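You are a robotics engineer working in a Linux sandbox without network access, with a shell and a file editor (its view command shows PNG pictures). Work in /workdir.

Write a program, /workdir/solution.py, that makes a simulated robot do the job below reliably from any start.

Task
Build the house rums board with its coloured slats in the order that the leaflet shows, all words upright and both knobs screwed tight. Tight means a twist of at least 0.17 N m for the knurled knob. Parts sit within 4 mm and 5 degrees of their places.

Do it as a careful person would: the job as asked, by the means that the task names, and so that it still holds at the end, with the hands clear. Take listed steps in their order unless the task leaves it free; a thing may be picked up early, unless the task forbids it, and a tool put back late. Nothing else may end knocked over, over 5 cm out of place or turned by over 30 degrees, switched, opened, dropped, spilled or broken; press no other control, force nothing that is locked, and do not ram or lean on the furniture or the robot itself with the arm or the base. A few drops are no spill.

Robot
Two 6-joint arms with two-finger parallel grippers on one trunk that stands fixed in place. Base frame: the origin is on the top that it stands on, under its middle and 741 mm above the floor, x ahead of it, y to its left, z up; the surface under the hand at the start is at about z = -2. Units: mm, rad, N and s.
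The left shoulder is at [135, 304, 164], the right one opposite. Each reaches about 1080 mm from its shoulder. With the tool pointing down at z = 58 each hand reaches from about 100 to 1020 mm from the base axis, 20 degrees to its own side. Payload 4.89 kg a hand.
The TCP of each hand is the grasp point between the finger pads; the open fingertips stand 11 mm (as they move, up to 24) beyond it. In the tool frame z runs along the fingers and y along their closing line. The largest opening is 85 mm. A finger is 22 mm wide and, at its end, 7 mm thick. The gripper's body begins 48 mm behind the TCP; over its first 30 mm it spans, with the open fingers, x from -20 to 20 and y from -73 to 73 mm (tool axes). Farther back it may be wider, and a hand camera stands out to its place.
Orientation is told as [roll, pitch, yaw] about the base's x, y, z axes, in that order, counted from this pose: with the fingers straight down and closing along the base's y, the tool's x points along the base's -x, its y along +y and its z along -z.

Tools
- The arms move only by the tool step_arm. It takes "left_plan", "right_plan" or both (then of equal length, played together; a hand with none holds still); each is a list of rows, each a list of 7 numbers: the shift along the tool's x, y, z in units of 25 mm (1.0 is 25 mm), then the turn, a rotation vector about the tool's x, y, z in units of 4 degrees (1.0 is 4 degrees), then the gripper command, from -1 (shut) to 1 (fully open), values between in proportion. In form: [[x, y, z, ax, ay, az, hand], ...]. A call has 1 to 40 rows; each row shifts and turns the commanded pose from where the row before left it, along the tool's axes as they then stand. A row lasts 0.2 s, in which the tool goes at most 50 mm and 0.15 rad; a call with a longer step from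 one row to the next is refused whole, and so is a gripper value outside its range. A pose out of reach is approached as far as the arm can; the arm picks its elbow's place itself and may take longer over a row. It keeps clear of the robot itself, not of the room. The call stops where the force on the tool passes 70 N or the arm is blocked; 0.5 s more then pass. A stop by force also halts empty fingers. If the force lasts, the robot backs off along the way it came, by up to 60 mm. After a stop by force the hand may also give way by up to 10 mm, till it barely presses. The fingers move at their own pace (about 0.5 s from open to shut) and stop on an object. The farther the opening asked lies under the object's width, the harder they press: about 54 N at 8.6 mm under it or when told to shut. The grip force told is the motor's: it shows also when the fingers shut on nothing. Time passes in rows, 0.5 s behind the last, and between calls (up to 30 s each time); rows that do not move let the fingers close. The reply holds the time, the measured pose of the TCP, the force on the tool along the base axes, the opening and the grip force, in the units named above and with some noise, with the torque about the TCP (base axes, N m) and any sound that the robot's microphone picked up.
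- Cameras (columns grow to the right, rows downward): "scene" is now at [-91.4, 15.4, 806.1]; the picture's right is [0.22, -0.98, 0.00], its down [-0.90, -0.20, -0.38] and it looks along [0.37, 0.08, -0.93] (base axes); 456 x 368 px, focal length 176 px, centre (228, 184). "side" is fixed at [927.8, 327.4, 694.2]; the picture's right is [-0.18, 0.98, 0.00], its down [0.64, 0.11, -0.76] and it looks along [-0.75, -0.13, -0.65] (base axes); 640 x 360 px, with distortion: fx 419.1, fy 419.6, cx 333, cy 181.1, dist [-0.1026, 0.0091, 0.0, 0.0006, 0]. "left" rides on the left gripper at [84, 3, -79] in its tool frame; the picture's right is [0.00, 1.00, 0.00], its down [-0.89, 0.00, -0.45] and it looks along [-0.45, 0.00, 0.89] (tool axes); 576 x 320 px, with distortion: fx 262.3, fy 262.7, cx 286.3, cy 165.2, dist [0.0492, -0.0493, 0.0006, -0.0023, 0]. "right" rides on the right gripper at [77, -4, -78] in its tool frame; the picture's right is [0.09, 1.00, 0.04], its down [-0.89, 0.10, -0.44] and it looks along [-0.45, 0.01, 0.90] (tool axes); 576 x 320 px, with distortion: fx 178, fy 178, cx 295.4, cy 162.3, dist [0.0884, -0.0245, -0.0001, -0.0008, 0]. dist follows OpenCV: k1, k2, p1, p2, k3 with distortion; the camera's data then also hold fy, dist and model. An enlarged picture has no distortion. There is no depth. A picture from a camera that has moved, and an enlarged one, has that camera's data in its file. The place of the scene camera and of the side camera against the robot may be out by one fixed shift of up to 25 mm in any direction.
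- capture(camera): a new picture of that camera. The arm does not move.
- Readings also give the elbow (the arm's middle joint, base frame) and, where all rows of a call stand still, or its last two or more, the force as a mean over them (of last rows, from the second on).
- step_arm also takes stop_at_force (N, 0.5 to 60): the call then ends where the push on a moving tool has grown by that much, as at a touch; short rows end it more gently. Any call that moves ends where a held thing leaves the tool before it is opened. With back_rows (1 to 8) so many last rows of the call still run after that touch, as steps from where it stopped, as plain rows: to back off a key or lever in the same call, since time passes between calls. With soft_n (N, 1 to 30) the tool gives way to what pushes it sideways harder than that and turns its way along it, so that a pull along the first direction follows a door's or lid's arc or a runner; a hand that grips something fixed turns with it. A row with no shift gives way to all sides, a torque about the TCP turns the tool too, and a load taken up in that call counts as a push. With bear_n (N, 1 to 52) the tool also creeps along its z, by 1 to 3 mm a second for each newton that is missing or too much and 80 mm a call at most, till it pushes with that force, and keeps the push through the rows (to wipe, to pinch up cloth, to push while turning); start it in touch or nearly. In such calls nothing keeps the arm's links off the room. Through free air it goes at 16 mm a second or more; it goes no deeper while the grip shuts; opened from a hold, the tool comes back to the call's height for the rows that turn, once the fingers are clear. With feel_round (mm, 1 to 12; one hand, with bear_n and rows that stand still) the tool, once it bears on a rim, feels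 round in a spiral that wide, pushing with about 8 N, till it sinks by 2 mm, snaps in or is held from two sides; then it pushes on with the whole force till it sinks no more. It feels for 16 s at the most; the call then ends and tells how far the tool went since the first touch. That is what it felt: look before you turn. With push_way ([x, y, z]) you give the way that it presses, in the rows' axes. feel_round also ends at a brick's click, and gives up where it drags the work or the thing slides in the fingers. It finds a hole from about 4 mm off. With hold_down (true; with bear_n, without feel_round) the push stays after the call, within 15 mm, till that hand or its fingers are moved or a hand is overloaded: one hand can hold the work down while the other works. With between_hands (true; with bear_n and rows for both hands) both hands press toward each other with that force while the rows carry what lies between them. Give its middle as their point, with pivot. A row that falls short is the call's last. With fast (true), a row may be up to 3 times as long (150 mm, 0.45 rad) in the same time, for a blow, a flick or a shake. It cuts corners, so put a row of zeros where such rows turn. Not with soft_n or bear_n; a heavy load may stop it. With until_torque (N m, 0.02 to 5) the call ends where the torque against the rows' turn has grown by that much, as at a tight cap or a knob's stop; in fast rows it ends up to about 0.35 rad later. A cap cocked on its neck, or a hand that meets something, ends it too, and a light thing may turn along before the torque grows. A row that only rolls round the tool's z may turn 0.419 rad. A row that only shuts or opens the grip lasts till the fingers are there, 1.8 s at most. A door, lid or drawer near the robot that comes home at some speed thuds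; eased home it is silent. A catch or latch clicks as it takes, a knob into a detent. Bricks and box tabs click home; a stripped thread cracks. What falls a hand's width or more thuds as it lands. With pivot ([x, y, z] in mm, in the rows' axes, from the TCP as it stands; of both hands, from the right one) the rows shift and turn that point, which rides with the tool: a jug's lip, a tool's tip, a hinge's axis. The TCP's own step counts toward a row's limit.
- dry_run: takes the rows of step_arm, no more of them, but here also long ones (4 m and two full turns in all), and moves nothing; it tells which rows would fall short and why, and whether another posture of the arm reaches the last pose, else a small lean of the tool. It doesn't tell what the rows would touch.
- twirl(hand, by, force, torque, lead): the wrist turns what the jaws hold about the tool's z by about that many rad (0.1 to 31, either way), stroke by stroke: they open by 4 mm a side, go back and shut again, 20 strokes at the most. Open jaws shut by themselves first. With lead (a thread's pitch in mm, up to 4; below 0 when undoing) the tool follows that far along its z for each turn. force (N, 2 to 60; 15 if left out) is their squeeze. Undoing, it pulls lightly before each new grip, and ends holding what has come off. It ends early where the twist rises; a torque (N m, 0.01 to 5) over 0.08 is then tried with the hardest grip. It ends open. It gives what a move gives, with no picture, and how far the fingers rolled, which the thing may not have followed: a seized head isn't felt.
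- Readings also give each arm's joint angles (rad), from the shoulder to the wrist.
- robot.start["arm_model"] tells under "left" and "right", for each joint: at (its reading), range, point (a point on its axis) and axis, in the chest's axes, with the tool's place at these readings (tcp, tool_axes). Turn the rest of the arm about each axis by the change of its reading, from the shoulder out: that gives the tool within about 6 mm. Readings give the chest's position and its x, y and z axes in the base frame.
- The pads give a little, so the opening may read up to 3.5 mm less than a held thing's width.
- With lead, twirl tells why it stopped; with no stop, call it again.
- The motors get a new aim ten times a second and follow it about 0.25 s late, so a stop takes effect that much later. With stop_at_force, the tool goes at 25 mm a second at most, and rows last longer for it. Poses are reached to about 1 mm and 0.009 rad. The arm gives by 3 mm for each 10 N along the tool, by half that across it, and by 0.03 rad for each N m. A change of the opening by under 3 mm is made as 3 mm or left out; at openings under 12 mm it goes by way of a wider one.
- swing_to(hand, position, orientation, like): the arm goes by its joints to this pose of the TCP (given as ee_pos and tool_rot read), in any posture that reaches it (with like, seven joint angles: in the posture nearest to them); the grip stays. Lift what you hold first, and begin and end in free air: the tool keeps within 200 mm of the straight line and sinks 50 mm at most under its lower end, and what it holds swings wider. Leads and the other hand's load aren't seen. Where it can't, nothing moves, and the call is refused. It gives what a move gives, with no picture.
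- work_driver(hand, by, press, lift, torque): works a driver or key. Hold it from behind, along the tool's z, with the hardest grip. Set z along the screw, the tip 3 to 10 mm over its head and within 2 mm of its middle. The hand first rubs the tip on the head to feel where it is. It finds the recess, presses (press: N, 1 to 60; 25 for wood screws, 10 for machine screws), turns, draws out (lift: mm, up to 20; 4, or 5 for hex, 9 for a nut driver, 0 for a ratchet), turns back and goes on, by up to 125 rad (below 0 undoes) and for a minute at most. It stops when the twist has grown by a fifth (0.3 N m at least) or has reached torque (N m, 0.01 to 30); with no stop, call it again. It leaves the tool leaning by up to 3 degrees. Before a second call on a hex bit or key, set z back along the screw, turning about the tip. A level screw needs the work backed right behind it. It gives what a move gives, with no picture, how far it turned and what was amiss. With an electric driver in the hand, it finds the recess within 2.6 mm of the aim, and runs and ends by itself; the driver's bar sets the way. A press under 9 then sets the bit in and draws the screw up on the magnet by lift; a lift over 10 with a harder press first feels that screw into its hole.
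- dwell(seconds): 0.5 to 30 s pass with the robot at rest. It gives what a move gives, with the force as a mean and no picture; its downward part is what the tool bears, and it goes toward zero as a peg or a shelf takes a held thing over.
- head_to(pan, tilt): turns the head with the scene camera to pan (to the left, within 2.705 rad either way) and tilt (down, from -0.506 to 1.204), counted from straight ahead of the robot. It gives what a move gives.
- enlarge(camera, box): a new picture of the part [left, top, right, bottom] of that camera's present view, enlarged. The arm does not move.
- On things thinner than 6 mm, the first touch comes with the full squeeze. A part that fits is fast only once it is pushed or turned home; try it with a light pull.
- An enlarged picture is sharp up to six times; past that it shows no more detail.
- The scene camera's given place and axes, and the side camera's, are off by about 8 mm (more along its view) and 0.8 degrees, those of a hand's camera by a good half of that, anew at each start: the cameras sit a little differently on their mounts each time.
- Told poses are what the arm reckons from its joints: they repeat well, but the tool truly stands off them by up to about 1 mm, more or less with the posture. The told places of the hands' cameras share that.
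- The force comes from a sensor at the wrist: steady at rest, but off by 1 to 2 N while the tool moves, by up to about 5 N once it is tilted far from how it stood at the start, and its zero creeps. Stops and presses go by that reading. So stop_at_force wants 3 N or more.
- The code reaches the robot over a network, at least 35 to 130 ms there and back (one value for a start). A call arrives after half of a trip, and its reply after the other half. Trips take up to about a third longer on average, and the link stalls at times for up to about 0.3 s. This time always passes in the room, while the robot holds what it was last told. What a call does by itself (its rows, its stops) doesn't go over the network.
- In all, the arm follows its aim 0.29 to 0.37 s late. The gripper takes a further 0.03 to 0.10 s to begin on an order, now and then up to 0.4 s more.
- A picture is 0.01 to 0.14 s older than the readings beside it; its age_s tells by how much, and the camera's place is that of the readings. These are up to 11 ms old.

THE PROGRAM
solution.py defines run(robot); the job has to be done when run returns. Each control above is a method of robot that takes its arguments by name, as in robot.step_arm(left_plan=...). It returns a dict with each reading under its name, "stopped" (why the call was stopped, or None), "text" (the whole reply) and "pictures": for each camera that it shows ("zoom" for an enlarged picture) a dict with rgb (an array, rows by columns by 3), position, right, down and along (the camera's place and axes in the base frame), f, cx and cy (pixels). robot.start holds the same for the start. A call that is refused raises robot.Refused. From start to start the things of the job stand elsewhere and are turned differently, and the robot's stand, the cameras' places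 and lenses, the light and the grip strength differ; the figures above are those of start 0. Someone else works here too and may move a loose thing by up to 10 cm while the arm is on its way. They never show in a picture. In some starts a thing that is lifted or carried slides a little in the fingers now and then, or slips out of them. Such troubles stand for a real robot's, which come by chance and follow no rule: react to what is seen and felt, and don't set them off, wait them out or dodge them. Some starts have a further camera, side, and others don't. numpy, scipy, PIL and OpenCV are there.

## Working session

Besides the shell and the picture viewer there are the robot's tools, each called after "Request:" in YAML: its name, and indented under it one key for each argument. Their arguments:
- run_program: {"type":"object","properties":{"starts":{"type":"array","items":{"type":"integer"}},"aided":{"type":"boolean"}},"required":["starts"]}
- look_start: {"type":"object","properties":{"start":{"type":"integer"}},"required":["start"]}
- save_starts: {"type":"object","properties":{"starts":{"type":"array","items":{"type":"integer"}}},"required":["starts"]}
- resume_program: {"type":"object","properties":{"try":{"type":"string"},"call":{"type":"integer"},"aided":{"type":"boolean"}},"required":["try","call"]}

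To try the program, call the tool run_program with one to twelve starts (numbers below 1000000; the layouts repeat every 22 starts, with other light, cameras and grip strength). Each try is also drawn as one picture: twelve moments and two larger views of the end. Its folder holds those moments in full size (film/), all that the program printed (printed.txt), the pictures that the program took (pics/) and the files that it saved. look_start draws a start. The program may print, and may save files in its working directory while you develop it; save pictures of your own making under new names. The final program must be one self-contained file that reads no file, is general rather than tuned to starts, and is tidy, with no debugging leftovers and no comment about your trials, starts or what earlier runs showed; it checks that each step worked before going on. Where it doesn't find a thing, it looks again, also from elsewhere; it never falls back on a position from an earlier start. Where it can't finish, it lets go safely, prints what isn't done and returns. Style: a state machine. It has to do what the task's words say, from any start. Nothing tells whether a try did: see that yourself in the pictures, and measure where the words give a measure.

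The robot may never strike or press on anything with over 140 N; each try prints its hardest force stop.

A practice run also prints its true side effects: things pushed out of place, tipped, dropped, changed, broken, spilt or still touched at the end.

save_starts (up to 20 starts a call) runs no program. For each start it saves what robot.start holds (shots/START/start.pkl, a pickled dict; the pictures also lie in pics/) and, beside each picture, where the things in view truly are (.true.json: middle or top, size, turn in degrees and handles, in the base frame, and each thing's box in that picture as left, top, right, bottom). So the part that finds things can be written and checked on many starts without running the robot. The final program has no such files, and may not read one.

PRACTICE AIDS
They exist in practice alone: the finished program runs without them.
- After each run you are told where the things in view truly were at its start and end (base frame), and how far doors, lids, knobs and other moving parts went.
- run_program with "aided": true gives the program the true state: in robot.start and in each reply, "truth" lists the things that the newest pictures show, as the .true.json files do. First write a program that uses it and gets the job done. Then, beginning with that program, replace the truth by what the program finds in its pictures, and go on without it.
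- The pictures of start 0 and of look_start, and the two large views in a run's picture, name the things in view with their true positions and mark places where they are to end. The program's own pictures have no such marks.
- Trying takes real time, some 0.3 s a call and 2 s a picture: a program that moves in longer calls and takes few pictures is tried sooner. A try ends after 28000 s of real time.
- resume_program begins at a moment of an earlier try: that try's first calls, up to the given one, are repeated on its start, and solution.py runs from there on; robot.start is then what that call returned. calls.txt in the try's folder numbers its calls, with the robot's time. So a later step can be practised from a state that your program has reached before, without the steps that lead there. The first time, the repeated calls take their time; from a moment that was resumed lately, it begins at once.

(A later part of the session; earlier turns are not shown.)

```bash
cd /workdir && cat dev/src/40_fit.py dev/src/50_bench.py
```

```text
# ------------------------------------------------------------------- matching models to pictures

GRAIN = 0.012           # slope of the shades that noise and wood grain stay under


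def numbers_freedom(array, spread):
    """For a fit: the array's numbers may change by about these amounts."""
    start = array.copy()

    def apply(values):
        array[:] = start + values
    return apply, spread


class Match:
    """The edges that a picture shows near those points of a part's outline that are in view."""

    def __init__(self, part, picture, solids, reach):
        self.part, self.picture = part, picture
        points, tangents = part.outline(picture)
        facing = ~np.any([solid.hides(part.at(points), picture.pose.p) for solid in part.solids], 0)
        seen = facing & picture.shows(part.at(points), solids)
        self.facing, self.points = facing.sum(), points[seen]
        self.pixels = picture.project(part.at(self.points))
        along = unit(picture.project(part.at(self.points + 0.1 * tangents[seen])) - self.pixels)
        self.normals = along @ np.array([[0, 1], [-1, 0]])
        scale = np.median(picture.pixels_per_mm(part.at(points)))
        self.tolerance = np.clip(0.5 * scale, 1.5, 4)
        self.reach = int(np.clip(reach * scale, 2.7 * self.tolerance, 40))
        self.noise = np.hypot(0.4, 0.15 * picture.pixels_per_mm(part.at(self.points)))
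        self.offsets, self.merits = np.zeros((2, len(self.points), 4))
        if len(self.points):
            self._find_edges(along)

    def _find_edges(self, along):
        steps = np.arange(-self.reach - 1, self.reach + 2)
        places = (self.pixels[:, None, None] + steps[:, None, None] * self.normals[:, None, None]
                  + np.array([-2, 0, 2])[:, None] * along[:, None, None])
        slopes = np.stack([sample(slope, places).mean(2) for slope in self.picture.slopes], -1)
        across, lengthwise = (length(np.einsum("nsck,nk->nsc", slopes, way)) for way in (self.normals, along))
        before, here, after = across[:, :-2], across[:, 1:-1], across[:, 2:]
        offsets = steps[1:-1] + (after - before) / np.maximum(4 * here - 2 * before - 2 * after, 1e-9)
        merits = ((here > before) & (here >= after)) * here ** 2 / (here ** 2 + GRAIN ** 2 + 3 * lengthwise[:, 1:-1] ** 2)
        merits *= np.sqrt(here / (here.max(1, keepdims=True) + 1e-9))
        best = np.argsort(-merits, 1)[:, :4]
        self.offsets = np.clip(np.take_along_axis(offsets, best, 1), -99, 99)
        self.merits = np.take_along_axis(merits, best, 1)

    def shifts(self):
        """How far the points have moved across the outline since they were matched, in pixels."""
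        return ((self.picture.project(self.part.at(self.points)) - self.pixels) * self.normals).sum(-1)

    @property
    def hits(self):
        """How many of the points lie on an edge."""
        return (self.merits * np.exp(-(self.offsets / self.tolerance) ** 2 / 2)).max(1).sum()


def fit(parts, pictures, freedoms, others=(), reaches=(6, 3, 2)):
    """Changes what is free till the parts' outlines lie on the pictures' edges. Reaches are in mm."""
    spread = np.concatenate([spread for _, spread in freedoms]).astype(float)
    splits = np.cumsum([len(spread) for _, spread in freedoms])[:-1]
    basis = np.diag(spread)[:, spread > 0]

    def apply(values):
        for (change, _), own in zip(freedoms, np.split(basis @ values, splits)):
            change(own)

    def shifts(values):
        apply(values)
        return np.concatenate([match.shifts() for match in matches])

    units = np.eye(basis.shape[1])
    values = np.zeros(len(units))
    for reach in reaches:
        solids = [solid for part in {*parts, *others} for solid in part.solids]
        matches = [Match(part, picture, solids, reach) for part in parts for picture in pictures]
        offsets, merits = (np.vstack([getattr(match, name) for match in matches]) for name in ("offsets", "merits"))
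        widest = np.concatenate([np.full(len(match.points), match.reach / 2) for match in matches])
        noise = np.concatenate([match.noise for match in matches])
        # Points on one edge share their errors, so a match counts as a dozen measures at most.
        worth = np.concatenate([np.full(len(match.points), 12 / max(len(match.points), 100)) for match in matches])
        rates = np.column_stack([shifts(values + 0.01 * way) / 0.01 for way in units])
        step = np.zeros(len(units))
        for share in np.linspace(1, 0, 10):
            blur = widest ** share * (2 * noise) ** (1 - share)
            pulls = merits * np.exp(-((offsets - (rates @ step)[:, None]) / blur[:, None]) ** 2 / 2)
            pull = pulls.sum(1) + 1e-9
            weighted = rates.T * worth * pull / (pull + 0.2) / (blur / 2) ** 2
            step = np.linalg.solve(weighted @ rates + units, weighted @ ((pulls * offsets).sum(1) / pull) - values)
        values += step
        apply(values)


def scan(part, picture, plane, extent, cell, poses, solids=()):
    """Slides the part's edges that lie in a plane over it. Returns the best (score, pose) pairs."""
    half = np.round(np.array(extent) / cell).astype(int)
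    columns, rows = np.meshgrid(np.arange(-half[0], half[0] + 1), np.arange(-half[1], half[1] + 1))
    places = plane(cell * np.stack([columns, rows, 0 * rows], -1))
    pixels = picture.project(places)
    image = sample(shades(picture.rgb, np.clip(0.6 * cell * picture.pixels_per_mm(plane.p), 0.7, 9)), pixels)
    open_view = np.ones(picture.rgb.shape[:2], np.float32)
    for solid in itertools.chain(picture.covers, solids):
        if picture.pose.inverse()(solid.corners)[:, 2].min() > 5:
            cv2.fillConvexPoly(open_view, cv2.convexHull(picture.project(solid.corners).astype(np.int32)), 0)
    inside = ndimage.binary_erosion(sample(open_view, pixels) > 0.99, iterations=2)
    a, b = (cv2.Sobel(image, -1, *axis, scale=1 / 8) * np.float32([0.8, 1.6, 1.6]) for axis in ((1, 0), (0, 1)))
    energy = (a * a + b * b).sum(-1) + (2.5 * GRAIN) ** 2
    fields = [(inside * field.sum(-1) / energy).astype(np.float32) for field in (b * b - a * a, -2 * a * b)]
    best, which = np.full(rows.shape, -1.0), np.zeros(rows.shape, int)
    for index, pose in enumerate(poses):
        relative = plane.inverse() @ pose
        points, tangents = relative(part.size * part.shape.points), part.shape.tangents @ relative.R.T
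        flat = (abs(points[:, 2]) < 1) & (abs(tangents[:, 2]) < 0.5)
        cells = np.round(points[flat, :2] / cell).astype(int)
        low = np.minimum(cells.min(0), 0)
        angles = 2 * np.arctan2(tangents[flat, 1], tangents[flat, 0])
        score = 0
        for field, weights in zip(fields, (np.cos(angles), np.sin(angles))):
            kernel = np.zeros((np.maximum(cells.max(0), 0) - low + 1)[::-1], np.float32)
            np.add.at(kernel, tuple((cells - low).T[::-1]), weights / len(cells))
            score = score + cv2.filter2D(field, -1, kernel, anchor=(-low).tolist(), borderType=cv2.BORDER_CONSTANT)
        which[score > best] = index
        best = np.maximum(best, score)
    peaks = np.flatnonzero(best == ndimage.maximum_filter(best, 7))
    peaks = peaks[np.argsort(-best.flat[peaks])[:6]]
    return [(best.flat[peak], poses[which.flat[peak]].shifted(places.reshape(-1, 3)[peak] - plane.p)) for peak in peaks]


# ------------------------------------------------------------------------------ the table's map

WORK_MIDDLE, WORK_EXTENT = np.array([300.0, 0.0, 0.0]), (420, 620)
ON_TABLE = (6, 6, 0, 0, 0, 0.06)     # how a thing that stands on the table may differ from a guess
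LEAST_SUPPORT = 0.5

# Where the leaflet draws the slats, from the lowest up: in steps 3 to 7, and in the finished board.
SLATS_IN_STEPS = [(49.5, 216.8, 0), (150.5, 222.8, 0), (-151.5, 141.3, 0), (-51, 147.5, 0), (50, 153.5, 0)]
SLATS_IN_RESULT = [(-26.5, 36 + 7.7 * row, 0) for row in range(5)]


def pair_colours(wanted, offered):
    """For each wanted shade the index of the offered one like it, whatever the light on the two sets."""
    sets = [(np.array(own) - np.mean(own, 0)) * (0.7, 0.7, 1) for own in (wanted, offered)]
    wanted, offered = (own / np.sqrt((own ** 2).sum(1).mean()) for own in sets)
    return linear_sum_assignment(((wanted[:, None] - offered) ** 2).sum(-1))[1].tolist()


class Bench:
    """What is known of the table and the things on it."""

    def __init__(self):
        self.size, self.table = np.ones(1), 0.0
        self.leaflet = Part("leaflet", LEAFLET, np.ones(1))
        self.foot, self.rail = Part("foot", FOOT, self.size), Part("rail", RAIL, self.size)
        self.slat_block = Part("slat block", SLAT_BLOCK, self.size)
        self.post_block = Part("post block", POST_BLOCK, self.size)
        self.slats = [Part("slat", SLAT, self.size, holder=self.slat_block) for _ in range(5)]
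        self.posts = [Part("post", POST, self.size, holder=self.post_block) for _ in range(2)]
        self.knobs = [Part("knob", KNOB, self.size) for _ in range(2)]
        self.parts = [self.leaflet, self.foot, self.slat_block, self.post_block, self.rail,
                      *self.slats, *self.posts, *self.knobs]
        self.missing = []

    def forget(self):
        """Starts from a packed kit whose things are still to be found."""
        for index, slat in enumerate(self.slats):
            slat.local = Pose(self.size * (0, (index - 2) * SLOT_PITCH, SLOT_FLOOR))
        for index, post in enumerate(self.posts):
            post.local = Pose(self.size * (0, (index - 0.5) * POST_PITCH, SOCKET_FLOOR))
        self.missing = [part for part in self.parts if not part.holder]

    def with_riders(self, part):
        return [part, *(rider for rider in self.parts if rider.holder is part)]

    def known(self, but=()):
        return [part for part in self.parts if not (part in self.missing or part.holder in self.missing or part in but)]

    def solids(self, but=()):
        return [solid for part in self.known(but) for solid in part.solids]

    @property
    def skyline(self):
        """The height above which nothing stands in the way."""
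        return max(part.corners[:, 2].max() for part in self.known() if not isinstance(part.holder, Arm)) + 15

    def gaps(self, centres, radii, but=()):
        """How far each of the balls is from the nearest thing."""
        return np.min([part.hull.distance(centres) for part in self.known(but)], 0) - radii

    def support(self, parts, picture, share=0.15):
        """How well the picture bears out the parts' places, from 0 to 1. It must show that share of them."""
        solids = self.solids(parts) + [solid for part in parts for solid in part.solids]
        matches = [Match(part, picture, solids, 0) for part in parts]
        hits, seen, facing = np.sum([(match.hits, len(match.points), match.facing) for match in matches], 0)
        return hits / max(seen, share * facing, 1)

    def refine(self, part, pictures, spread=ON_TABLE, reaches=(6, 3, 2), frame=None, also=()):
        """Fits a part with all that rides on it. Returns the support of the first picture."""
        group = self.with_riders(part)
        fit(group, pictures, [part.freedom(spread, frame), *also], self.known(), reaches)
        return self.support(group, pictures[0])

    def stands_out(self, part, picture):
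        """How far the part's hue differs from that of the table round it."""
        inside = np.linspace(part.middle, part.corners, 11)[:8].reshape(-1, 3)
        around = level(part.middle) + circle(length(part.corners[0] - part.middle) + 20, self.table, count=24)
        return np.median(length((picture.shades_at(inside) - picture.shade_of(around))[:, 1:]))

    def search(self, part, picture, middle=WORK_MIDDLE, extent=WORK_EXTENT):
        """Sets a loose part to its best place in a region of the table. Returns its support there."""
        former = part.pose
        others = self.solids(self.with_riders(part))
        yaws = [0] if part.shape is KNOB else np.radians(np.arange(0, 180, 2.5))
        poses = [upright(level(middle) + self.table * Z, yaw) for yaw in yaws]
        plane = Pose(poses[0].p + part.size * part.shape.blocks[0, 1, 2] * Z)
        best = (0, former)
        for _, part.pose in scan(part, picture, plane, extent, 1.5 if part.shape is KNOB else 2.5, poses, others):
            self.refine(part, [picture], reaches=(6, 5, 3, 2))
            support = self.support(self.with_riders(part), picture, 0.45)
            free = all(solid.distance(part.middle) > 0 for solid in others)
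            if support > best[0] and free and self.stands_out(part, picture) > (0.25 if part.shape is KNOB else 0.08):
                best = (support, part.pose)
        support, part.pose = best
        return support

    def find(self, part, picture, *region):
        former = part.pose
        if self.search(part, picture, *region) < LEAST_SUPPORT:
            part.pose = former
            return False
        self.missing = [other for other in self.missing if other is not part]
        return True

    def find_size(self, picture):
        """Sets the kit's size to what the foot seems to have in the picture."""
        tries = []
        for self.size[:] in (0.93, 1.0, 1.07):
            self.search(self.foot, picture)
            support = self.refine(self.foot, [picture], reaches=(10, 6, 3), also=[numbers_freedom(self.size, [0.04])])
            tries.append((support, self.size[0]))
        self.size[:] = max(tries)[1]

    def find_leaflet(self, camera):
        """Returns a close-up of the leaflet, or None."""
        leaflet, view = self.leaflet, camera.capture()
        planes = [upright((x, 0, self.table), yaw) @ SHEET
                  for x in range(340, 860, 35) for yaw in np.radians(range(-130, -49, 8))]
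        hits = [hit for plane in planes for hit in scan(leaflet, view, plane @ Pose(150 * Y), (750, 400), 7, [plane])]
        leaflet.pose = max(hits, key=lambda hit: hit[0])[1]
        fit([leaflet], [view], [leaflet.freedom((20, 20, 20, 0, 0, 0.08))], reaches=(20, 12, 8))
        view = camera.close_up(leaflet.corners)
        fit([leaflet], [view], [leaflet.freedom((10, 10, 10, 0.03, 0.03, 0.04))], reaches=(8, 5, 3))
        if self.support([leaflet], view, 0.5) < 0.7:
            return None
        eye = view.pose.p
        stretch = (eye[2] - self.table) / (eye[2] - leaflet.pose.p[2])      # it stands on the table
        leaflet.pose = Pose(eye + stretch * (leaflet.pose.p - eye), leaflet.pose.R)
        leaflet.size *= stretch
        self.missing = [other for other in self.missing if other is not leaflet]
        return view

    def drawn_shades(self, picture, places):
        stroke = np.linspace((-10, 1.9, 0), (10, -1.9, 0), 15)
        return [picture.shade_of(self.leaflet.at(stroke + place)) for place in places]

    def slat_shades(self, picture):
        ridge = np.linspace((-70, 0, SLAT_HEIGHT), (70, 0, SLAT_HEIGHT), 41)
        return [picture.shade_of(slat.at(ridge)) for slat in self.slats]
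```

```bash
cd /workdir && cat dev/src/60_arm.py dev/src/70_steps.py
```

```text
# ---------------------------------------------------------------------------------------- arms

UPPER_ARM, FOREARM, WRIST, SIDE_OFFSET, TOOL_LENGTH = 425.0, 392.0, 100.0, 134.0, 242.0
FINGERTIP = 23.7        # how far the shut fingers stand beyond the TCP
FULL_OPENING = 85.0
TWIST_LIMIT = 2.95      # of the last joint


class Setback(Exception):
    """A step did not work as planned."""


class Arm:
    """One arm. Its polar coordinates are azimuth, radius, height and the last joint's twist."""

    def __init__(self, robot, side):
        self.robot, self.side = robot, side
        self.sign = 1 if side == "right" else -1
        self.reply = robot.start
        self.base = np.add(robot.start["arm_model"][side]["point"][0], robot.start["chest position"])
        self.aim = self.pose
        self.opening = FULL_OPENING
        self.parked = False
        self.camera = Camera(robot, side, self)

    def reading(self, name):
        return np.array(self.reply[f"{self.side}_{name}"], float)

    @property
    def pose(self):
        rotation = Rotation.from_euler("xyz", self.reading("tool_rot")).as_matrix()
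        return Pose(self.reading("ee_pos"), rotation @ fingers_down(Z).R)

    @property
    def width(self):
        return float(self.reading("width"))

    # The arm's shape.

    def polar(self, pose):
        """The polar coordinates of the upright tool that has the same wrist point and twist."""
        wrist = pose(-TOOL_LENGTH * Z)
        x, y, _ = wrist - self.base
        radius = np.sqrt(max(x * x + y * y - SIDE_OFFSET ** 2, 1.0))
        azimuth = np.arctan2(y, x) - self.sign * np.arctan2(SIDE_OFFSET, radius)
        yaw = np.arctan2(-pose.R[1, 0] - pose.R[0, 1], pose.R[1, 1] - pose.R[0, 0])
        return np.array([wrap(azimuth), radius, wrist[2] - TOOL_LENGTH, wrap(yaw - azimuth)])

    def from_polar(self, polar):
        azimuth, radius, height, twist = polar
        frame = upright(level(self.base), azimuth)
        return fingers_down(frame([radius, self.sign * SIDE_OFFSET, height]), azimuth + twist)

    def ceiling(self, radius):
        """The highest place of the TCP at this radius."""
        stretch = UPPER_ARM + FOREARM - 12
        return self.base[2] - TOOL_LENGTH + np.sqrt(max(stretch ** 2 - (radius - WRIST) ** 2, 0))

    def spans(self, pose):
        _, radius, height, twist = self.polar(pose)
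        return radius > 130 and height < self.ceiling(radius) and abs(twist) < TWIST_LIMIT

    def balls(self, pose, opening):
        """Centres and radii of balls that fill the gripper and the arm."""
        finger = [(-5, 4, 14, 6), (5, 4, 14, 6), (0, 7, -5, 12), (0, 18, -32, 19)]
        hand = [(x, side * (opening / 2 + y), z, r) for x, y, z, r in finger for side in (-1, 1)]
        hand += [(0, y, -68, 21) for y in (-48, -20, 20, 48)]
        hand += [(0, 0, z, 41) for z in (-135, -170, -205, -242)]
        hand += [(-44, y, z, 16) for y in (-6, 6) for z in (-99, -120)]
        hand += [(80, 0, -104, 22), (52, 0, -118, 12)]
        hand = np.array(hand, float)
        azimuth, radius, height, _ = self.polar(pose)
        wrist = np.array([radius - WRIST, 0, height + TOOL_LENGTH - self.base[2]])
        span = min(length(wrist), UPPER_ARM + FOREARM - 1)
        bend = (UPPER_ARM ** 2 + span ** 2 - FOREARM ** 2) / (2 * UPPER_ARM * span)
        rise = np.arctan2(wrist[2], wrist[0]) + np.arccos(np.clip(bend, -1, 1))
        elbow = UPPER_ARM * np.array([np.cos(rise), 0, np.sin(rise)])
        side = self.sign * SIDE_OFFSET * Y
        links = [(side, elbow + side, 62), (elbow, wrist, 45), (wrist - 0.1 * side, wrist + side, 43),
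                 (wrist + side - 15 * X, wrist + side + WRIST * X, 43)]
        frame = upright(self.base, azimuth)
        centres = [pose(hand[:, :3])] + [frame(np.linspace(a, b, 9)) for a, b, _ in links]
        return np.vstack(centres), np.concatenate([hand[:, 3]] + [np.full(9, r) for _, _, r in links])

    def hand_solids(self):
        """Blocks around what the hand's own camera sees of the gripper."""
        half = self.width / 2
        tip = FINGERTIP + 0.5 - 11 * (self.width / FULL_OPENING) ** 2
        solids = [Box(self.pose, (-22, -45, -110), (22, 45, -48))]
        for side in (-1, 1):
            solids += [Box(self.pose, (-13, side * (half - 1.5), tip - 45), (13, side * (half + 16), tip)),
                       Box(self.pose, (-20, side * (half - 1.5), -90), (20, side * (half + 42), tip - 36)),
                       Box(self.pose, (-21, side * half / 2, -90), (21, side * 76, tip - 52))]
        return solids

    def solids(self):
        """Blocks around the whole arm."""
        balls = zip(*self.balls(self.pose, self.width))
        return self.hand_solids() + [Box(Pose(centre, self.pose.R), [-radius] * 3, [radius] * 3) for centre, radius in balls]

    # Moves.

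    def _rows(self, poses):
        rows, last = [], self.aim
        for pose in poses:
            step = last.inverse() @ pose
            row = [*step.p / 25, *np.degrees(turn_vector(step.R)) / 4, 2 * self.opening / FULL_OPENING - 1]
            rows.append([float(value) for value in row])
            last = pose
        return rows

    @staticmethod
    def line(start, goal, step=45.0, angle=0.14):
        count = int(max(length(goal.p - start.p) / step, start.angle_to(goal) / angle)) + 1
        return [start.toward(goal, (i + 1) / count) for i in range(count)]

    def arc(self, start, goal, coarse=1.0):
        """Poses along a straight line in polar coordinates, kept under the ceiling."""
        azimuth, radius, height, twist = abs(goal - start)
        way = length([azimuth * (max(start[1], goal[1]) + 50), radius, height])
        count = int(max(way / 42, abs((goal - start)[[0, 3]].sum()) / 0.135, azimuth / 0.12, twist / 0.2)
                    / coarse) + 1
        steps = np.linspace(start, goal, count + 1)[1:]
        return [self.from_polar([a, r, min(z, self.ceiling(r)), t]) for a, r, z, t in steps]

    def route(self, start, goal, height, coarse=1.0):
        """Up to the height, round to above the goal, and down to it."""
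        a, b = self.polar(start), self.polar(goal)
        over = [pose.shifted(Z * max(0, min(height, self.ceiling(polar[1])) - polar[2]))
                for pose, polar in ((start, a), (goal, b))]
        stations = [np.array([*polar[:2], max(polar[2], height), polar[3]]) for polar in (a, b)]
        for end, other in ((a, b), (b, a)):
            if end[2] > 600:    # upright, the arm turns on the spot
                stations.insert(1, np.array([other[0], end[1], end[2], (a[3] + b[3]) / 2]))
        swing = [pose for pair in itertools.pairwise(stations) for pose in self.arc(*pair, coarse)]
        return [over[0], *swing, over[1], goal]

    def can_follow(self, poses):
        text = self.robot.dry_run(**{f"{self.side}_plan": self._rows(poses)})["text"]
        return "short" not in text

    def _step(self, rows, **options):
        self.reply = self.robot.step_arm(**{f"{self.side}_plan": rows}, **options)
        return self.reply["stopped"]

    def follow(self, corners, step=45.0, **options):
        """Moves through the poses. Returns why the move stopped early, or None."""
        self.parked = False
        poses = [self.aim]
        for corner in corners:
            if length(corner.p - poses[-1].p) > 0.05 or corner.angle_to(poses[-1]) > 1e-3:
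                poses += self.line(poses[-1], corner, step)
        for first in range(1, len(poses), 40):
            part = poses[first:first + 40]
            stopped = self._step(self._rows(part), **options)
            if stopped or length(self.pose.p - part[-1].p) > 5 or self.pose.angle_to(part[-1]) > 0.05:
                steady = self.aim.angle_to(part[-1]) < 0.02 and self.aim.angle_to(self.pose) < 0.02
                self.aim = Pose(self.pose.p, self.aim.R if steady else self.pose.R)
                return stopped or "out of reach"
            self.aim = part[-1].toward(self.pose, 0.3)
        return None

    def move(self, *corners, **options):
        stopped = self.follow(corners, **options)
        if stopped:
            raise Setback(f"the {self.side} arm: {stopped}")

    def travel(self, goal, height):
        self.move(*self.route(self.aim, goal, height))

    def feel(self, goal, force, step=5.0):
        """Moves slowly toward the goal. Returns whether it touched something on the way."""
        stopped = self.follow([goal], step, stop_at_force=force)
        if stopped and "force" not in stopped:
            raise Setback(f"the {self.side} arm: {stopped}")
        return bool(stopped)

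    def grip(self, opening):
        self.opening = opening
        self._step(self._rows([self.aim]))
        return self.width

    def press(self, rows=3, **options):
        """Stands still but for what the options make the tool do."""
        stopped = self._step(self._rows([self.aim] * rows), **options)
        self.aim = Pose(self.pose.p, self.aim.R)
        return stopped

    def park(self, height):
        if not self.parked:
            self.travel(self.from_polar([1.9 * self.sign, 190, 660, 0]), height)
            self.parked = True


# ------------------------------------------------------------------------ the steps of the build

Grip = namedtuple("Grip", "tool opening width cost")    # tool: the TCP's pose in the part's axes
Plan = namedtuple("Plan", "arm grip spin")              # spin: how the part is turned on its seat
HALF_TURNS = (0, np.pi)
BETWEEN_POSTS = 82.0    # how far under the posts' shoulders the TCP can go


class Step:
    """One part's way to its seat. The seat is given in the foot's axes, for a kit of size 1."""
    spins = HALF_TURNS
    release = 0.0           # height over the seat at which the part is let go

    def __init__(self, bench, part, name, place, entry):
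        self.bench, self.part, self.name = bench, part, name
        self.size = bench.size[0]
        self.place = self.size * np.array(place)
        self.entry = self.size * entry      # height over the seat at which the part meets the board

    def seat(self, spin=0.0):
        return self.bench.foot.pose @ upright(self.place, spin)


class PostStep(Step):
    def __init__(self, bench, part, name, side):
        super().__init__(bench, part, name, (side * SOCKET_PLACE, 0, SOCKET_FLOOR), FOOT_HEIGHT - SOCKET_FLOOR)
        self.spins = (np.pi if side > 0 else 0,)

    def grips(self):
        place = (self.size * POST_HEIGHT - 4) * Z
        return [Grip(fingers_down(place, quarter * np.pi / 2), 45, 22.3 * self.size, 0) for quarter in range(4)]

    def joint(self):
        return self.part.at(rectangle(40, 40, -5))


class SlatStep(Step):
    def __init__(self, bench, part, name, row):
        height = FOOT_HEIGHT + row * SLAT_HEIGHT
        super().__init__(bench, part, name, (0, 0, height), SOCKET_FLOOR + POST_HEIGHT - height)
        self.grip_height = self.size * SLAT_HEIGHT + 5
        self.release = max(0.0, self.entry - BETWEEN_POSTS - self.grip_height)

    def grips(self):
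        """Off the middle, so that the gripper with its camera fits between the posts."""
        tool = fingers_down((19.5, 0, self.grip_height))
        return [Grip(upright(0 * Z, spin) @ tool, 24, self.size * SLAT_THICKNESS, 0) for spin in HALF_TURNS]

    def joint(self):
        return self.part.at(rectangle(200, 30, 0))


class RailStep(Step):
    def __init__(self, bench, part, name):
        super().__init__(bench, part, name, (0, 0, SOCKET_FLOOR + POST_HEIGHT), STUD_TOP - POST_HEIGHT)

    def grips(self):
        tool = fingers_down((0, 0, 27))
        return [Grip(upright(0 * Z, spin) @ tool, 45, 25.4 * self.size, 0) for spin in HALF_TURNS]

    def joint(self):
        return self.part.corners


class KnobStep(Step):
    spins = np.radians(range(0, 360, 30))

    def __init__(self, bench, part, name, side):
        place = (side * (SOCKET_PLACE - STUD_PLACE), 0, SOCKET_FLOOR + POST_HEIGHT + RAIL_HEIGHT)
        super().__init__(bench, part, name, place, STUD_TOP - POST_HEIGHT - RAIL_HEIGHT)

    def grips(self):
        return [Grip(fingers_down(24.5 * Z, spin), 42, self.size * KNOB_WIDTH, 0) for spin in self.spins]

    def joint(self):
        return np.vstack([self.part.corners, self.part.at(rectangle(30, 30, -22))])
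```

```bash
cd /workdir && cat dev/src/80_job.py dev/h_debug.py dev/lg.sh dev/build.sh
```

```text
# ------------------------------------------------------------------------------------- the job

SETTLED = (0.4, 0.25, 0.25, 0.003, 0.005, 0.004)     # how a held part may be off, in the tool's axes
SLID = (5, 0.25, 5, 0.003, 0.1, 0.004)
HOVER = 75.0


class Job:
    """The state machine. Each state is a method that returns the next one."""

    def __init__(self, robot):
        self.robot = robot
        self.arms = [Arm(robot, "right"), Arm(robot, "left")]
        self.head = Camera(robot, "scene")
        self.bench = Bench()
        self.uncalibrated = list(self.arms)
        self.steps = []
        self.plan = None

    def run(self):
        state = self.survey
        while state:
            state = state()

    @property
    def step(self):
        return self.steps[0]

    # Finding out how things stand.

    def survey(self):
        bench = self.bench
        for arm in self.arms:
            arm.park(420)
        self.robot.head_to(pan=0.0, tilt=1.15)
        view = self.head.mosaic(np.array([[-60, -330, 0], [-60, 330, 0], [150, 600, 0], [150, -500, 0], [650, 600, 0], [550, -400, 230.]]))
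        bench.forget()
        if not self.uncalibrated:
            self.align_head(view)
        page = bench.find_leaflet(self.head)
        if self.uncalibrated:
            bench.find_size(view)
        for part in list(bench.missing):
            bench.find(part, view)
        return self.calibrate if self.uncalibrated else self.read

    def align_head(self, view):
        foot = self.bench.foot
        true = foot.pose
        self.bench.search(foot, view, true.p, (190, 190))
        self.head.error[:3] += view.told.R.T @ (true.p - foot.pose.p)
        foot.pose = true
        fit([foot], [view], [numbers_freedom(self.head.error, (10, 10, 20, 0.008, 0.008, 0.01))], reaches=(10, 6, 3))

    def cruise(self, arm, load=None):
        """The TCP's height for travelling."""
        lowest = min(load.corners[:, 2]) if load else np.inf
        return self.bench.skyline + max(FINGERTIP, arm.pose.p[2] - lowest)

    def calibrate(self):
        bench, arm = self.bench, self.uncalibrated[0]
        foot = bench.foot
        if arm is self.arms[0]:
            spots = np.array(list(itertools.product(range(200, 460, 25), range(-200, 150, 25), [40.0])))
            spot = spots[np.argmax(np.minimum(bench.gaps(spots, 0), bench.gaps(spots + 130 * Z, 60)))]
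            pose = fingers_down(spot, arm.polar(fingers_down(spot))[0])
            arm.opening = 0
            arm.travel(pose.shifted(30 * Z), self.cruise(arm))
            arm.feel(pose.shifted(-40 * Z), 4, 2.5)
            bench.table = arm.pose.p[2] - FINGERTIP
            arm.move(pose.shifted(30 * Z))
        arm.opening = FULL_OPENING
        middle = level(foot.pose.p) + bench.table * Z
        azimuth = arm.polar(fingers_down(middle))[0]
        views, places = [], []
        for twist, height in ((-2.36, 300), (-2.36, 170), (-0.79, 170), (0.79, 170), (2.36, 170), (0.79, 300)):
            arm.travel(fingers_down(middle + height * Z, azimuth + twist), 0 if views else self.cruise(arm))
            views.append(arm.camera.close_up(foot.corners, 25 if views else 50))
            bench.search(foot, views[-1], foot.pose.p, (190, 190))
            if bench.refine(foot, views[-1:], (6, 6, 15, 0, 0, 0.03), (10, 6, 3)) < 0.6:
                raise Setback("the foot is not where it was")
            places.append(foot.pose.p)
        foot.pose = Pose(level(np.mean(places, 0)) + bench.table * Z, foot.pose.R)
        arm.camera.error[:3] += np.mean([view.told.R.T @ (foot.pose.p - place) for view, place in zip(views, places)], 0)
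        bench.refine(foot, views, reaches=(12, 8, 4, 2, 1.5), also=[
            numbers_freedom(bench.size, [0.04]), numbers_freedom(arm.camera.error, (6, 6, 6, 0.01, 0.01, 0.01))])
        if min(bench.support([foot], view) for view in views) < 0.6:
            raise Setback("the views of the foot don't agree")
        arm.park(self.cruise(arm))
        self.uncalibrated.pop(0)
        return self.calibrate if self.uncalibrated else self.survey

    def read(self):
        bench = self.bench
        page = bench.find_leaflet(self.head)
        view = self.head.close_up(bench.slat_block.corners, 25)
        bench.refine(bench.slat_block, [view])
        offered = bench.slat_shades(view)
        order, again = (pair_colours(bench.drawn_shades(page, places), offered) for places in (SLATS_IN_STEPS, SLATS_IN_RESULT))
        if order != again:
            raise Setback("the leaflet's pictures don't agree")
        self.steps = [PostStep(bench, post, f"post {index + 1}", 2 * index - 1) for index, post in enumerate(bench.posts)]
        self.steps += [SlatStep(bench, bench.slats[index], f"slat {row + 1}", row) for row, index in enumerate(order)]
        self.steps += [RailStep(bench, bench.rail, "rail")]
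        self.steps += [KnobStep(bench, knob, f"knob {index + 1}", 2 * index - 1) for index, knob in enumerate(bench.knobs)]
        return self.choose

    # Fetching a part.

    def strain(self, arm, pose, opening, but):
        """How awkward a pose is for the arm; infinite where it can't be taken."""
        if not arm.spans(pose.shifted(HOVER * Z)):
            return np.inf
        gaps = self.bench.gaps(*arm.balls(pose, opening), but)
        _, radius, _, twist = arm.polar(pose)
        return np.inf if gaps.min() < 1 else (np.maximum(1 - gaps / 25, 0) ** 2).sum() + ((radius - 480) / 300) ** 2 + (twist / 3) ** 4

    def make_way(self, arm):
        for other in self.arms:
            if other is not arm:
                other.park(self.cruise(other))

    def reaches(self, arm, pose):
        self.make_way(arm)
        return arm.can_follow(arm.route(arm.aim, pose, self.cruise(arm), 3))

    def choose(self):
        step, part = self.step, self.step.part
        options = []
        for arm, grip in itertools.product(self.arms, step.grips()):
            pick = part.pose @ grip.tool
            strain = self.strain(arm, pick, grip.opening, [part])
            if np.isfinite(strain):
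                places = [(step.seat(spin).shifted(step.release * Z) @ grip.tool, spin) for spin in step.spins]
                costs = [self.strain(arm, place, grip.opening, [part, *self.bench.with_riders(self.bench.foot)]) for place, _ in places]
                place, spin = places[np.argmin(costs)]
                options.append((grip.cost + strain + min(costs), Plan(arm, grip, spin), pick, place))
        for cost, self.plan, pick, place in sorted(options, key=lambda option: option[0]):
            if np.isfinite(cost) and self.reaches(self.plan.arm, pick) and self.reaches(self.plan.arm, place):
                return self.approach
        raise Setback(f"no arm reaches the {part.name}")

    def sight(self, arm, part):
        """Fits a part that waits to be taken to a picture from the hand. Returns whether it is there."""
        bench = self.bench
        view = arm.camera.close_up(part.corners, 25)
        base = part.holder or part
        if bench.refine(base, [view], reaches=(10, 6, 3)) < 0.6 and not part.holder:
            if not bench.find(base, arm.camera.capture(), base.pose.p, (240, 240)):
                return False
            view = arm.camera.close_up(part.corners, 25)
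        start, tries = part.pose, []
        for spin in HALF_TURNS if part.shape is POST else (0,):
            part.pose = start @ upright(0 * Z, spin)
            tries.append((bench.refine(part, [view], reaches=(3, 2, 1)), part.pose))
        support, part.pose = max(tries, key=lambda pair: pair[0])
        return support > LEAST_SUPPORT

    def approach(self):
        arm, grip, _ = self.plan
        part = self.step.part
        arm.opening = grip.opening
        expected = part.pose
        arm.travel((part.pose @ grip.tool).shifted(HOVER * Z), self.cruise(arm))
        if not self.sight(arm, part):
            raise Setback(f"the {part.name} is not where it was")
        return self.choose if length(part.pose.p - expected.p) > 12 or part.pose.angle_to(expected) > 0.2 else self.grasp

    def grasp(self):
        arm, grip, _ = self.plan
        part = self.step.part
        if arm.feel(part.pose @ grip.tool, 6):
            raise Setback(f"the fingers met something on the way to the {part.name}")
        if self.bench.refine(part, [arm.camera.close_up(part.corners)], (1, 1, 0, 0, 0, 0.01), (2, 1)) < 0.4:
            raise Setback(f"the {part.name} is not between the fingers")
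        if abs(arm.grip(0) - grip.width) > 3.5:
            raise Setback(f"the fingers missed the {part.name}")
        offset = arm.pose.inverse()(part.pose(grip.tool.p))
        part.holder, part.local = arm, grip.tool.inverse().shifted(offset * [1, 0, 1])
        arm.move(arm.aim.shifted(36 * Z), step=6)
        return self.carry

    # Putting it in.

    def tool_for(self, height):
        """The tool's pose that holds the part at a height over its seat."""
        return self.step.seat(self.plan.spin).shifted(height * Z) @ self.step.part.local.inverse()

    def shift_to(self, height):
        """The same by a mere shift, going by where the part is now."""
        return self.plan.arm.aim.shifted(self.step.seat().p + height * Z - self.step.part.pose.p)

    def carry(self):
        arm, step = self.plan.arm, self.step
        clear = self.bench.table + step.size * (SOCKET_FLOOR + STUD_TOP) + 20 - step.seat().p[2]
        over = self.tool_for(clear)
        aside = min((over @ Pose(side * 55 * Y) for side in (-1, 1)), key=lambda pose: length(level(pose.p) - WORK_MIDDLE))
        arm.travel(aside, self.cruise(arm, step.part))
        if self.bench.refine(self.bench.foot, [arm.camera.capture()], reaches=(6, 3, 2)) < 0.45:
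            raise Setback("the foot is not where it was")
        arm.move(self.tool_for(clear))
        self.look_at_joint()
        return self.insert

    def look_at_joint(self):
        arm, step, bench = self.plan.arm, self.step, self.bench
        board = bench.with_riders(bench.foot)
        views = [arm.camera.close_up(step.joint())]
        bench.refine(bench.foot, views, (1, 1, 0, 0, 0, 0.004), (3, 2, 1))
        views.append(self.head.close_up(np.vstack([part.corners for part in (step.part, *board)])))
        views[-1].covers = arm.solids()
        bench.refine(bench.foot, views[-1:], np.zeros(6), also=[numbers_freedom(self.head.error, (4, 4, 4, 0.004, 0.004, 0.004))])
        start, tries = step.part.pose, []
        for spread, reaches, doubt in ((SETTLED, (1.5, 1), 0), (SLID, (10, 6, 3, 1.5, 1), 0.08)):
            step.part.pose = start
            bench.refine(step.part, views, spread, reaches, arm.pose)
            tries.append((np.mean([bench.support([step.part], view) for view in views]) - doubt, step.part.pose))
        step.part.pose = max(tries, key=lambda pair: pair[0])[1]

    def height(self):
        """Of the part over its seat."""
        return self.step.part.pose.p[2] - self.step.seat().p[2]

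    def insert(self):
        arm, step = self.plan.arm, self.step
        if arm.feel(self.tool_for(step.entry + 7), 5):
            raise Setback(f"the {step.part.name} met something on its way down")
        self.look_at_joint()
        if self.tool_for(0).angle_to(arm.pose) > 0.012:
            arm.move(self.tool_for(step.entry + 5))
        arm.move(self.shift_to(step.entry + 2))
        goal = step.release or -3
        touched = arm.feel(self.shift_to(goal), 4)
        if touched and self.height() > step.entry - 2 and step.part.shape in (POST, KNOB):
            arm.press(bear_n=10, feel_round=3)
            arm.feel(arm.aim.shifted((goal - self.height()) * Z), 4)
        if step.part.shape is KNOB:
            return self.screw
        if self.height() > step.release + 2.5:
            raise Setback(f"the {step.part.name} does not go in")
        return self.release

    def screw(self):
        arm = self.plan.arm
        for _ in range(5):
            arm.reply = self.robot.twirl(hand=arm.side, by=20, lead=1.0)
            if arm.reply["stopped"]:
                break
        arm.aim = arm.pose
        arm.grip(0)
        arm.press(bear_n=20)
        arm.follow([arm.aim @ Pose(R=turn(angle * Z)) for angle in np.arange(0.03, 1.2, 0.03)], bear_n=20, until_torque=0.3)
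        arm.aim = arm.pose
        return self.release

    def release(self):
        arm, grip, spin = self.plan
        step = self.step
        arm.grip(grip.opening)
        step.part.give_to(self.bench.foot)
        step.part.pose = step.seat(spin)
        top = self.bench.table + step.size * (SOCKET_FLOOR + STUD_TOP)
        arm.move(arm.aim.shifted((top + 70 - arm.aim.p[2]) * Z), step=15)
        return self.check

    def check(self):
        arm, step = self.plan.arm, self.step
        view = arm.camera.close_up(step.part.corners, 20)
        self.bench.refine(self.bench.foot, [view])
        self.steps.pop(0)
        return self.choose if self.steps else self.finish

    def finish(self):
        for arm in self.arms:
            arm.park(self.cruise(arm))


def run(robot):
    Job(robot).run()


# ===== debug harness =====
import pickle, time, traceback
np.set_printoptions(precision=1, suppress=True, linewidth=220)
class Spy:
    def __init__(s, r): s.r = r; s.start = r.start; s.Refused = r.Refused; s.T = []; s.n = 0; s.t = 0; s.log = open('log.txt', 'w')
    def __getattr__(s, name):
        f = getattr(s.r, name)
        def call(**k):
            s.n += 1; r = f(**k); s.t = r.get('time', s.t)
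            if name in ('capture', 'enlarge'): s.T = r.get('truth') or []
            side = k.get('hand') or ('left' if 'left_plan' in k else 'right')
            if name in ('step_arm', 'twirl', 'dwell', 'swing_to') or name == 'dry_run' and 'short' in r['text']:
                extra = [l[:170] for l in r['text'].split('\n') if not l.startswith(('left_', 'right_', 'time', 'chest', 'head', 'left joints', 'right joints'))][:3]
                L('   #%d %s %s' % (s.n, name, side[0]), {a: b for a, b in k.items() if 'plan' not in a and a != 'hand'} or '', *([r[side + '_' + x] for x in ('ee_pos', 'tool_rot', 'force', 'moment', 'width')] if side + '_width' in r else []), *extra)
            return r
        return call
def L(*a): print(*a, file=SPY.log, flush=True)
NAMES = dict(post='grooved', slat=' slat', knob='knob', rail='rail', foot='foot')
def miss(part):
    ts = [t for t in SPY.T if NAMES.get(part.name, part.name) in t['name']]
    if not ts: return ''
    t = min(ts, key=lambda t: length(part.middle - t['centre']))
    return 'ERR %s yaw %.1f tilt est %.1f true %s %s' % (part.pose.R.T @ (part.middle - t['centre']), np.degrees(wrap(2 * (part.pose.yaw - np.radians(t['yaw']))) / 2), np.degrees(np.arccos(np.clip(part.pose.R[2, 2], -1, 1))), t['tilt'], t['name'][:4])
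SHOTS = []
def shot(self, data, _f=Camera._picture):
    p = _f(self, data)
    if JOB.__dict__.get('bench'):
        B = JOB.bench
        SHOTS.append(dict(n=SPY.n, cam=self.name, state=STATE[0], png=cv2.imencode('.png', p.rgb)[1], position=p.told.p, right=p.told.R[:, 0], down=p.told.R[:, 1], along=p.told.R[:, 2], f=p.focal[0], fy=p.focal[1], cx=p.centre[0], cy=p.centre[1], dist=p.distortion,
            covers=[(b.inward.p, b.inward.R, b.half) for b in p.covers], error=self.error.copy(), truth=SPY.T, size=B.size[0], table=B.table, tools=[(a.pose.p, a.pose.R, a.width) for a in JOB.arms],
            parts=[(q.pose.p, q.pose.R, q.size[0], q in B.missing, getattr(q.holder, 'name', None) or getattr(q.holder, 'side', None)) for q in B.parts]))
    return p
Camera._picture = shot
DEPTH = [0]
def wrap_fit(name):
    f = getattr(Bench, name)
    def g(self, part, *a, **k):
        before = part.pose; DEPTH[0] += 1
        try: r = f(self, part, *a, **k)
        finally: DEPTH[0] -= 1
        if not DEPTH[0]:
            d = before.inverse() @ part.pose
            L('  ', name, part.name, '%.2f' % r, 'moved', d.p, np.degrees(turn_vector(d.R)), miss(part))
        return r
    setattr(Bench, name, g)
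for _n in ('refine', 'search'): wrap_fit(_n)
STATE = ['']
def wrap_state(name):
    f = getattr(Job, name)
    def g(self):
        STATE[0] = name + (' ' + self.step.name if self.steps else ''); L('==', STATE[0], 'call', SPY.n, 't %.0f' % SPY.t)
        try: return f(self)
        except Exception as e:
            L('!!', repr(e)); print('!!', SPY.n, STATE[0], e); raise
    setattr(Job, name, g)
for _n in STATES if 'STATES' in dir() else 'survey feel_table calibrate read choose locate look_around approach grasp carry insert screw tighten release check inspect finish recover give_up hand_over'.split():
    if hasattr(Job, _n): wrap_state(_n)
def run(robot):
    global SPY, JOB
    SPY = Spy(robot); t0 = time.time(); JOB = Job.__new__(Job)
    try:
        JOB.__init__(SPY); JOB.run()
    except Setback: pass
    except Exception: print(traceback.format_exc()[-900:]); L(traceback.format_exc())
    finally:
        print('calls', SPY.n, 't %.0f real %.0f cpu %.0f' % (SPY.t, time.time() - t0, time.process_time()))
        pickle.dump(SHOTS, open('shots.pkl', 'wb'))
#!/bin/bash
# lg.sh run from to
sed -n "/$2/,/${3:-NEVER}/p" /workdir/runs/$1/log.txt | sed "s/step_arm //; s/{'stop_at_force': \([0-9.]*\)}/F\1/; s/stopped in row \([0-9]*\) .*force on the tool changed.*/TOUCH/; s/tilt est 0.0 true 0//; s/, /,/g; s/  */ /g; s/\[ /[/g; s/ \]/]/g" | cut -c1-${W:-190}
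#!/bin/bash
cd /workdir; cat dev/src/*.py "$@" > solution.py; python3 -m pyflakes solution.py 2>/dev/null; python3 -m py_compile solution.py
```

```bash
cd /workdir/dev && ./lg.sh 018_start5 "== approach post 1"; echo; echo ------; ./lg.sh 018_start14 "== approach post 2"
```

```text
== approach post 1 call 55 t 98
 #56 r [402.1,-167.7,259.8] [-0.003,0.002,-0.712] [-0.3,0.1,0.1] [-0.03,-0.05,0.02] 45.1
 refine post block 0.68 moved [-1.3 1.6 0.] [0. 0. 0.7] ERR [-0.8 -0.3 -0.1] yaw 1.0 post
 refine post 0.55 moved [0.1 -0.2 0.] [0. 0. 0.4] ERR [-0.4 -0.1 -1.5] yaw 1.3 groo
 refine post 0.86 moved [0.2 0.3 0.] [0. 0. -0.9] ERR [0.6 0.2 -1.5] yaw 0.1 groo
== choose post 1 call 57 t 116
== approach post 1 call 59 t 116
 #60 r [400.2,-167.5,259.8] [0.004,0.0,2.424] [-0.5,0.7,0.0] [-0.1,-0.07,0.0] 45.1
 refine post block 0.77 moved [0.2 0.9 -0.] [0. 0. 0.1] ERR [-0.6 0.6 -0.1] yaw 1.1 post
 refine post 0.81 moved [0.4 -0.6 0.] [0. 0. 3.5] ERR [0.7 -1.4 -1.5] yaw 3.7 groo
 refine post 0.56 moved [-0.2 0.4 0.] [0. 0. 2.] ERR [-0.5 1.1 -1.5] yaw 2.2 groo
== grasp post 1 call 61 t 122
 #62 r F6 [399.3,-166.3,185.2] [0.004,0.003,2.494] [0.0,0.8,-0.4] [-0.12,-0.01,0.02] 45.1
 refine post 0.76 moved [0. -0.5 0.] [0. 0. -0.1] ERR [0.7 -1.9 -1.5] yaw 3.6 groo
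 #64 r [399.4,-166.3,185.6] [0.002,0.003,2.494] [-0.1,1.0,0.5] [-0.17,-0.07,0.0] 24.1
 #65 r [399.2,-166.4,221.1] [0.002,0.003,2.494] [-0.8,0.5,-0.7] [-0.08,-0.12,-0.01] 24.1
== carry post 1 call 65 t 129
 #66 r [167.0,-7.2,432.4] [0.003,0.002,-0.056] [0.1,0.4,-0.3] [-0.07,0.01,0.01] 24.1
 refine foot 0.86 moved [-0. -0.5 0.] [0. 0. 0.9] ERR [-0.2 0. -0.1] yaw 0.6 boar
 #68 r [166.1,-62.2,432.2] [0.003,0.002,-0.047] [-1.0,0.8,-1.1] [-0.12,-0.14,0.0] 24.1
 refine foot 0.88 moved [-0.3 1.2 0.] [0. 0. -0.1] ERR [-0.5 1.3 -0.1] yaw 0.5 boar
 refine foot 0.90 moved [0. 0. 0.] [0. 0. 0.] ERR [-0.5 1.3 -0.1] yaw 0.5 boar
 refine post 0.89 moved [-0.2 1.4 0.] [0.3 0.1 0.2] ERR [0.1 -2.5 -0.9] yaw 0.5 tilt est 0.5 true 0 groo
 refine post 0.49 moved [2. -2.2 -14.4] [3.1 -0.4 -0.1] ERR [1.2 -12.4 -14.8] yaw 0.2 tilt est 3.3 true 0 groo
== insert post 1 call 70 t 136
 #71 r F5 [166.4,-61.4,232.1] [0.002,-0.003,-0.04] [-0.5,0.5,-1.0] [-0.09,-0.09,0.0] 24.1
 #72 r F5 [166.5,-62.3,228.2] [0.002,-0.003,-0.04] [0.1,0.8,-0.2] [-0.13,0.01,0.01] 24.1
 refine foot 0.83 moved [0.3 -0.3 0.] [0. 0. 0.] ERR [-0.2 1. -0.1] yaw 0.6 boar
 refine foot 0.89 moved [0. 0. 0.] [0. 0. 0.] ERR [-0.2 1. -0.1] yaw 0.6 boar
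 refine post 0.83 moved [0.2 -0.2 0.] [-0.1 0. 0.1] ERR [0. -2.3 -0.9] yaw -0.1 tilt est 0.1 true 1 groo
 refine post 0.65 moved [0.7 -1. -2.6] [0.8 -0.1 -0.1] ERR [0.3 -4.8 -3.4] yaw -0.2 tilt est 0.9 true 1 groo
 #75 r [165.4,-61.3,222.5] [0.002,-0.003,-0.04] [0.3,0.9,-1.0] [-0.13,0.04,0.0] 24.1
 #76 r F4 [165.6,-61.3,206.9] [0.002,-0.007,-0.047] [-0.2,0.8,-2.3] [-0.08,-0.12,-0.06] 24.1 TOUCH
!! Setback('the post does not go in')

------
== approach post 2 call 82 t 162
 #83 l [242.4,-138.4,251.4] [0.0,-0.003,-2.014] [0.1,0.2,0.6] [-0.03,0.0,0.0] 45.2
 refine post block 0.81 moved [-1.2 0.3 0.] [0. 0. -0.4] ERR [-0.1 0.4 0.] yaw -0.1 post
 refine post 0.77 moved [0.1 0.1 0.] [0. 0. -0.4] ERR [0.1 0.7 -0.5] yaw -0.5 groo
 refine post 0.59 moved [0.1 -0.2 -0.] [0. 0. -0.4] ERR [0.1 -0.9 -0.5] yaw -0.5 groo
== grasp post 2 call 84 t 168
 #85 l F6 [241.8,-140.2,176.2] [0.0,-0.003,-2.032] [0.4,0.4,0.6] [-0.07,0.07,0.0] 45.2
 refine post 0.81 moved [-1.4 -0. -0.] [0. 0. -0.1] ERR [-1.3 0.7 -0.5] yaw -0.6 groo
 #87 l [241.8,-140.3,176.3] [0.0,-0.003,-2.032] [0.2,0.2,0.7] [-0.02,0.02,0.0] 21.2
 #88 l [241.6,-140.1,211.9] [0.0,-0.003,-2.032] [0.2,0.3,-0.5] [-0.05,0.02,-0.01] 21.2
== carry post 2 call 88 t 175
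 #89 l [460.9,166.3,412.3] [0.005,-0.004,0.728] [0.2,0.3,-0.2] [-0.06,0.02,0.0] 21.2
 refine foot 0.68 moved [-0.2 -0.4 0.] [0. 0. -0.4] ERR [0.3 0.6 -0.1] yaw 0.3 boar
 #91 l [425.5,206.6,412.5] [-0.004,0.002,0.719] [0.1,0.4,0.0] [-0.06,0.01,-0.01] 21.2
 refine foot 0.93 moved [0.2 -0.5 0.] [0. 0. -0.] ERR [0.5 0. -0.1] yaw 0.3 boar
 refine foot 0.79 moved [0. 0. 0.] [0. 0. 0.] ERR [0.5 0. -0.1] yaw 0.3 boar
 refine post 0.74 moved [-2.2 -0.1 0.1] [0. 0.5 -0.] ERR [-2.9 -0.1 -0.2] yaw 0.1 tilt est 0.4 true 0 groo
 refine post 0.81 moved [0.7 -0.1 0.2] [-0. -2.2 -0.] ERR [-5.2 0.1 0.1] yaw 0.2 tilt est 2.4 true 0 groo
== insert post 2 call 93 t 182
 #94 l F5 [425.4,206.2,216.7] [-0.004,0.004,0.719] [0.0,0.3,0.2] [-0.05,-0.01,0.01] 21.2
 refine foot 0.76 moved [-0.4 -0.4 0.] [0. 0. 0.] ERR [0. -0.4 -0.1] yaw 0.3 boar
 refine foot 0.83 moved [0. 0. 0.] [0. 0. 0.] ERR [0. -0.4 -0.1] yaw 0.3 boar
 refine post 0.86 moved [1.4 0.2 0.] [-0. -0.3 0.] ERR [-1.7 0.4 -0.9] yaw 0.1 tilt est 0.3 true 0 groo
 refine post 0.91 moved [2.9 0.2 -0.4] [-0. -1.1 0.] ERR [-1.6 0.4 -1.4] yaw 0.2 tilt est 0.9 true 0 groo
 #97 l [425.5,206.3,211.4] [-0.004,0.002,0.719] [0.1,0.4,-0.1] [-0.06,0.02,0.01] 21.2
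 #98 l F4 [425.3,206.2,208.4] [-0.002,0.004,0.719] [0.0,0.2,1.5] [-0.02,0.08,0.0] 21.2 TOUCH
 #99 l {'bear_n': 10,'feel_round': 3} [427.6,206.5,208.4] [0.007,0.016,0.703] [-1.8,1.8,9.0] [0.04,0.48,-0.04] 20.8 the left tool went since the first touch: [2.4,0.2,-0.2]
 #100 l F4 [427.4,206.2,208.4] [0.002,0.009,0.71] [0.1,0.4,1.7] [-0.07,0.02,-0.01] 20.8 TOUCH
!! Setback('the post does not go in')
```

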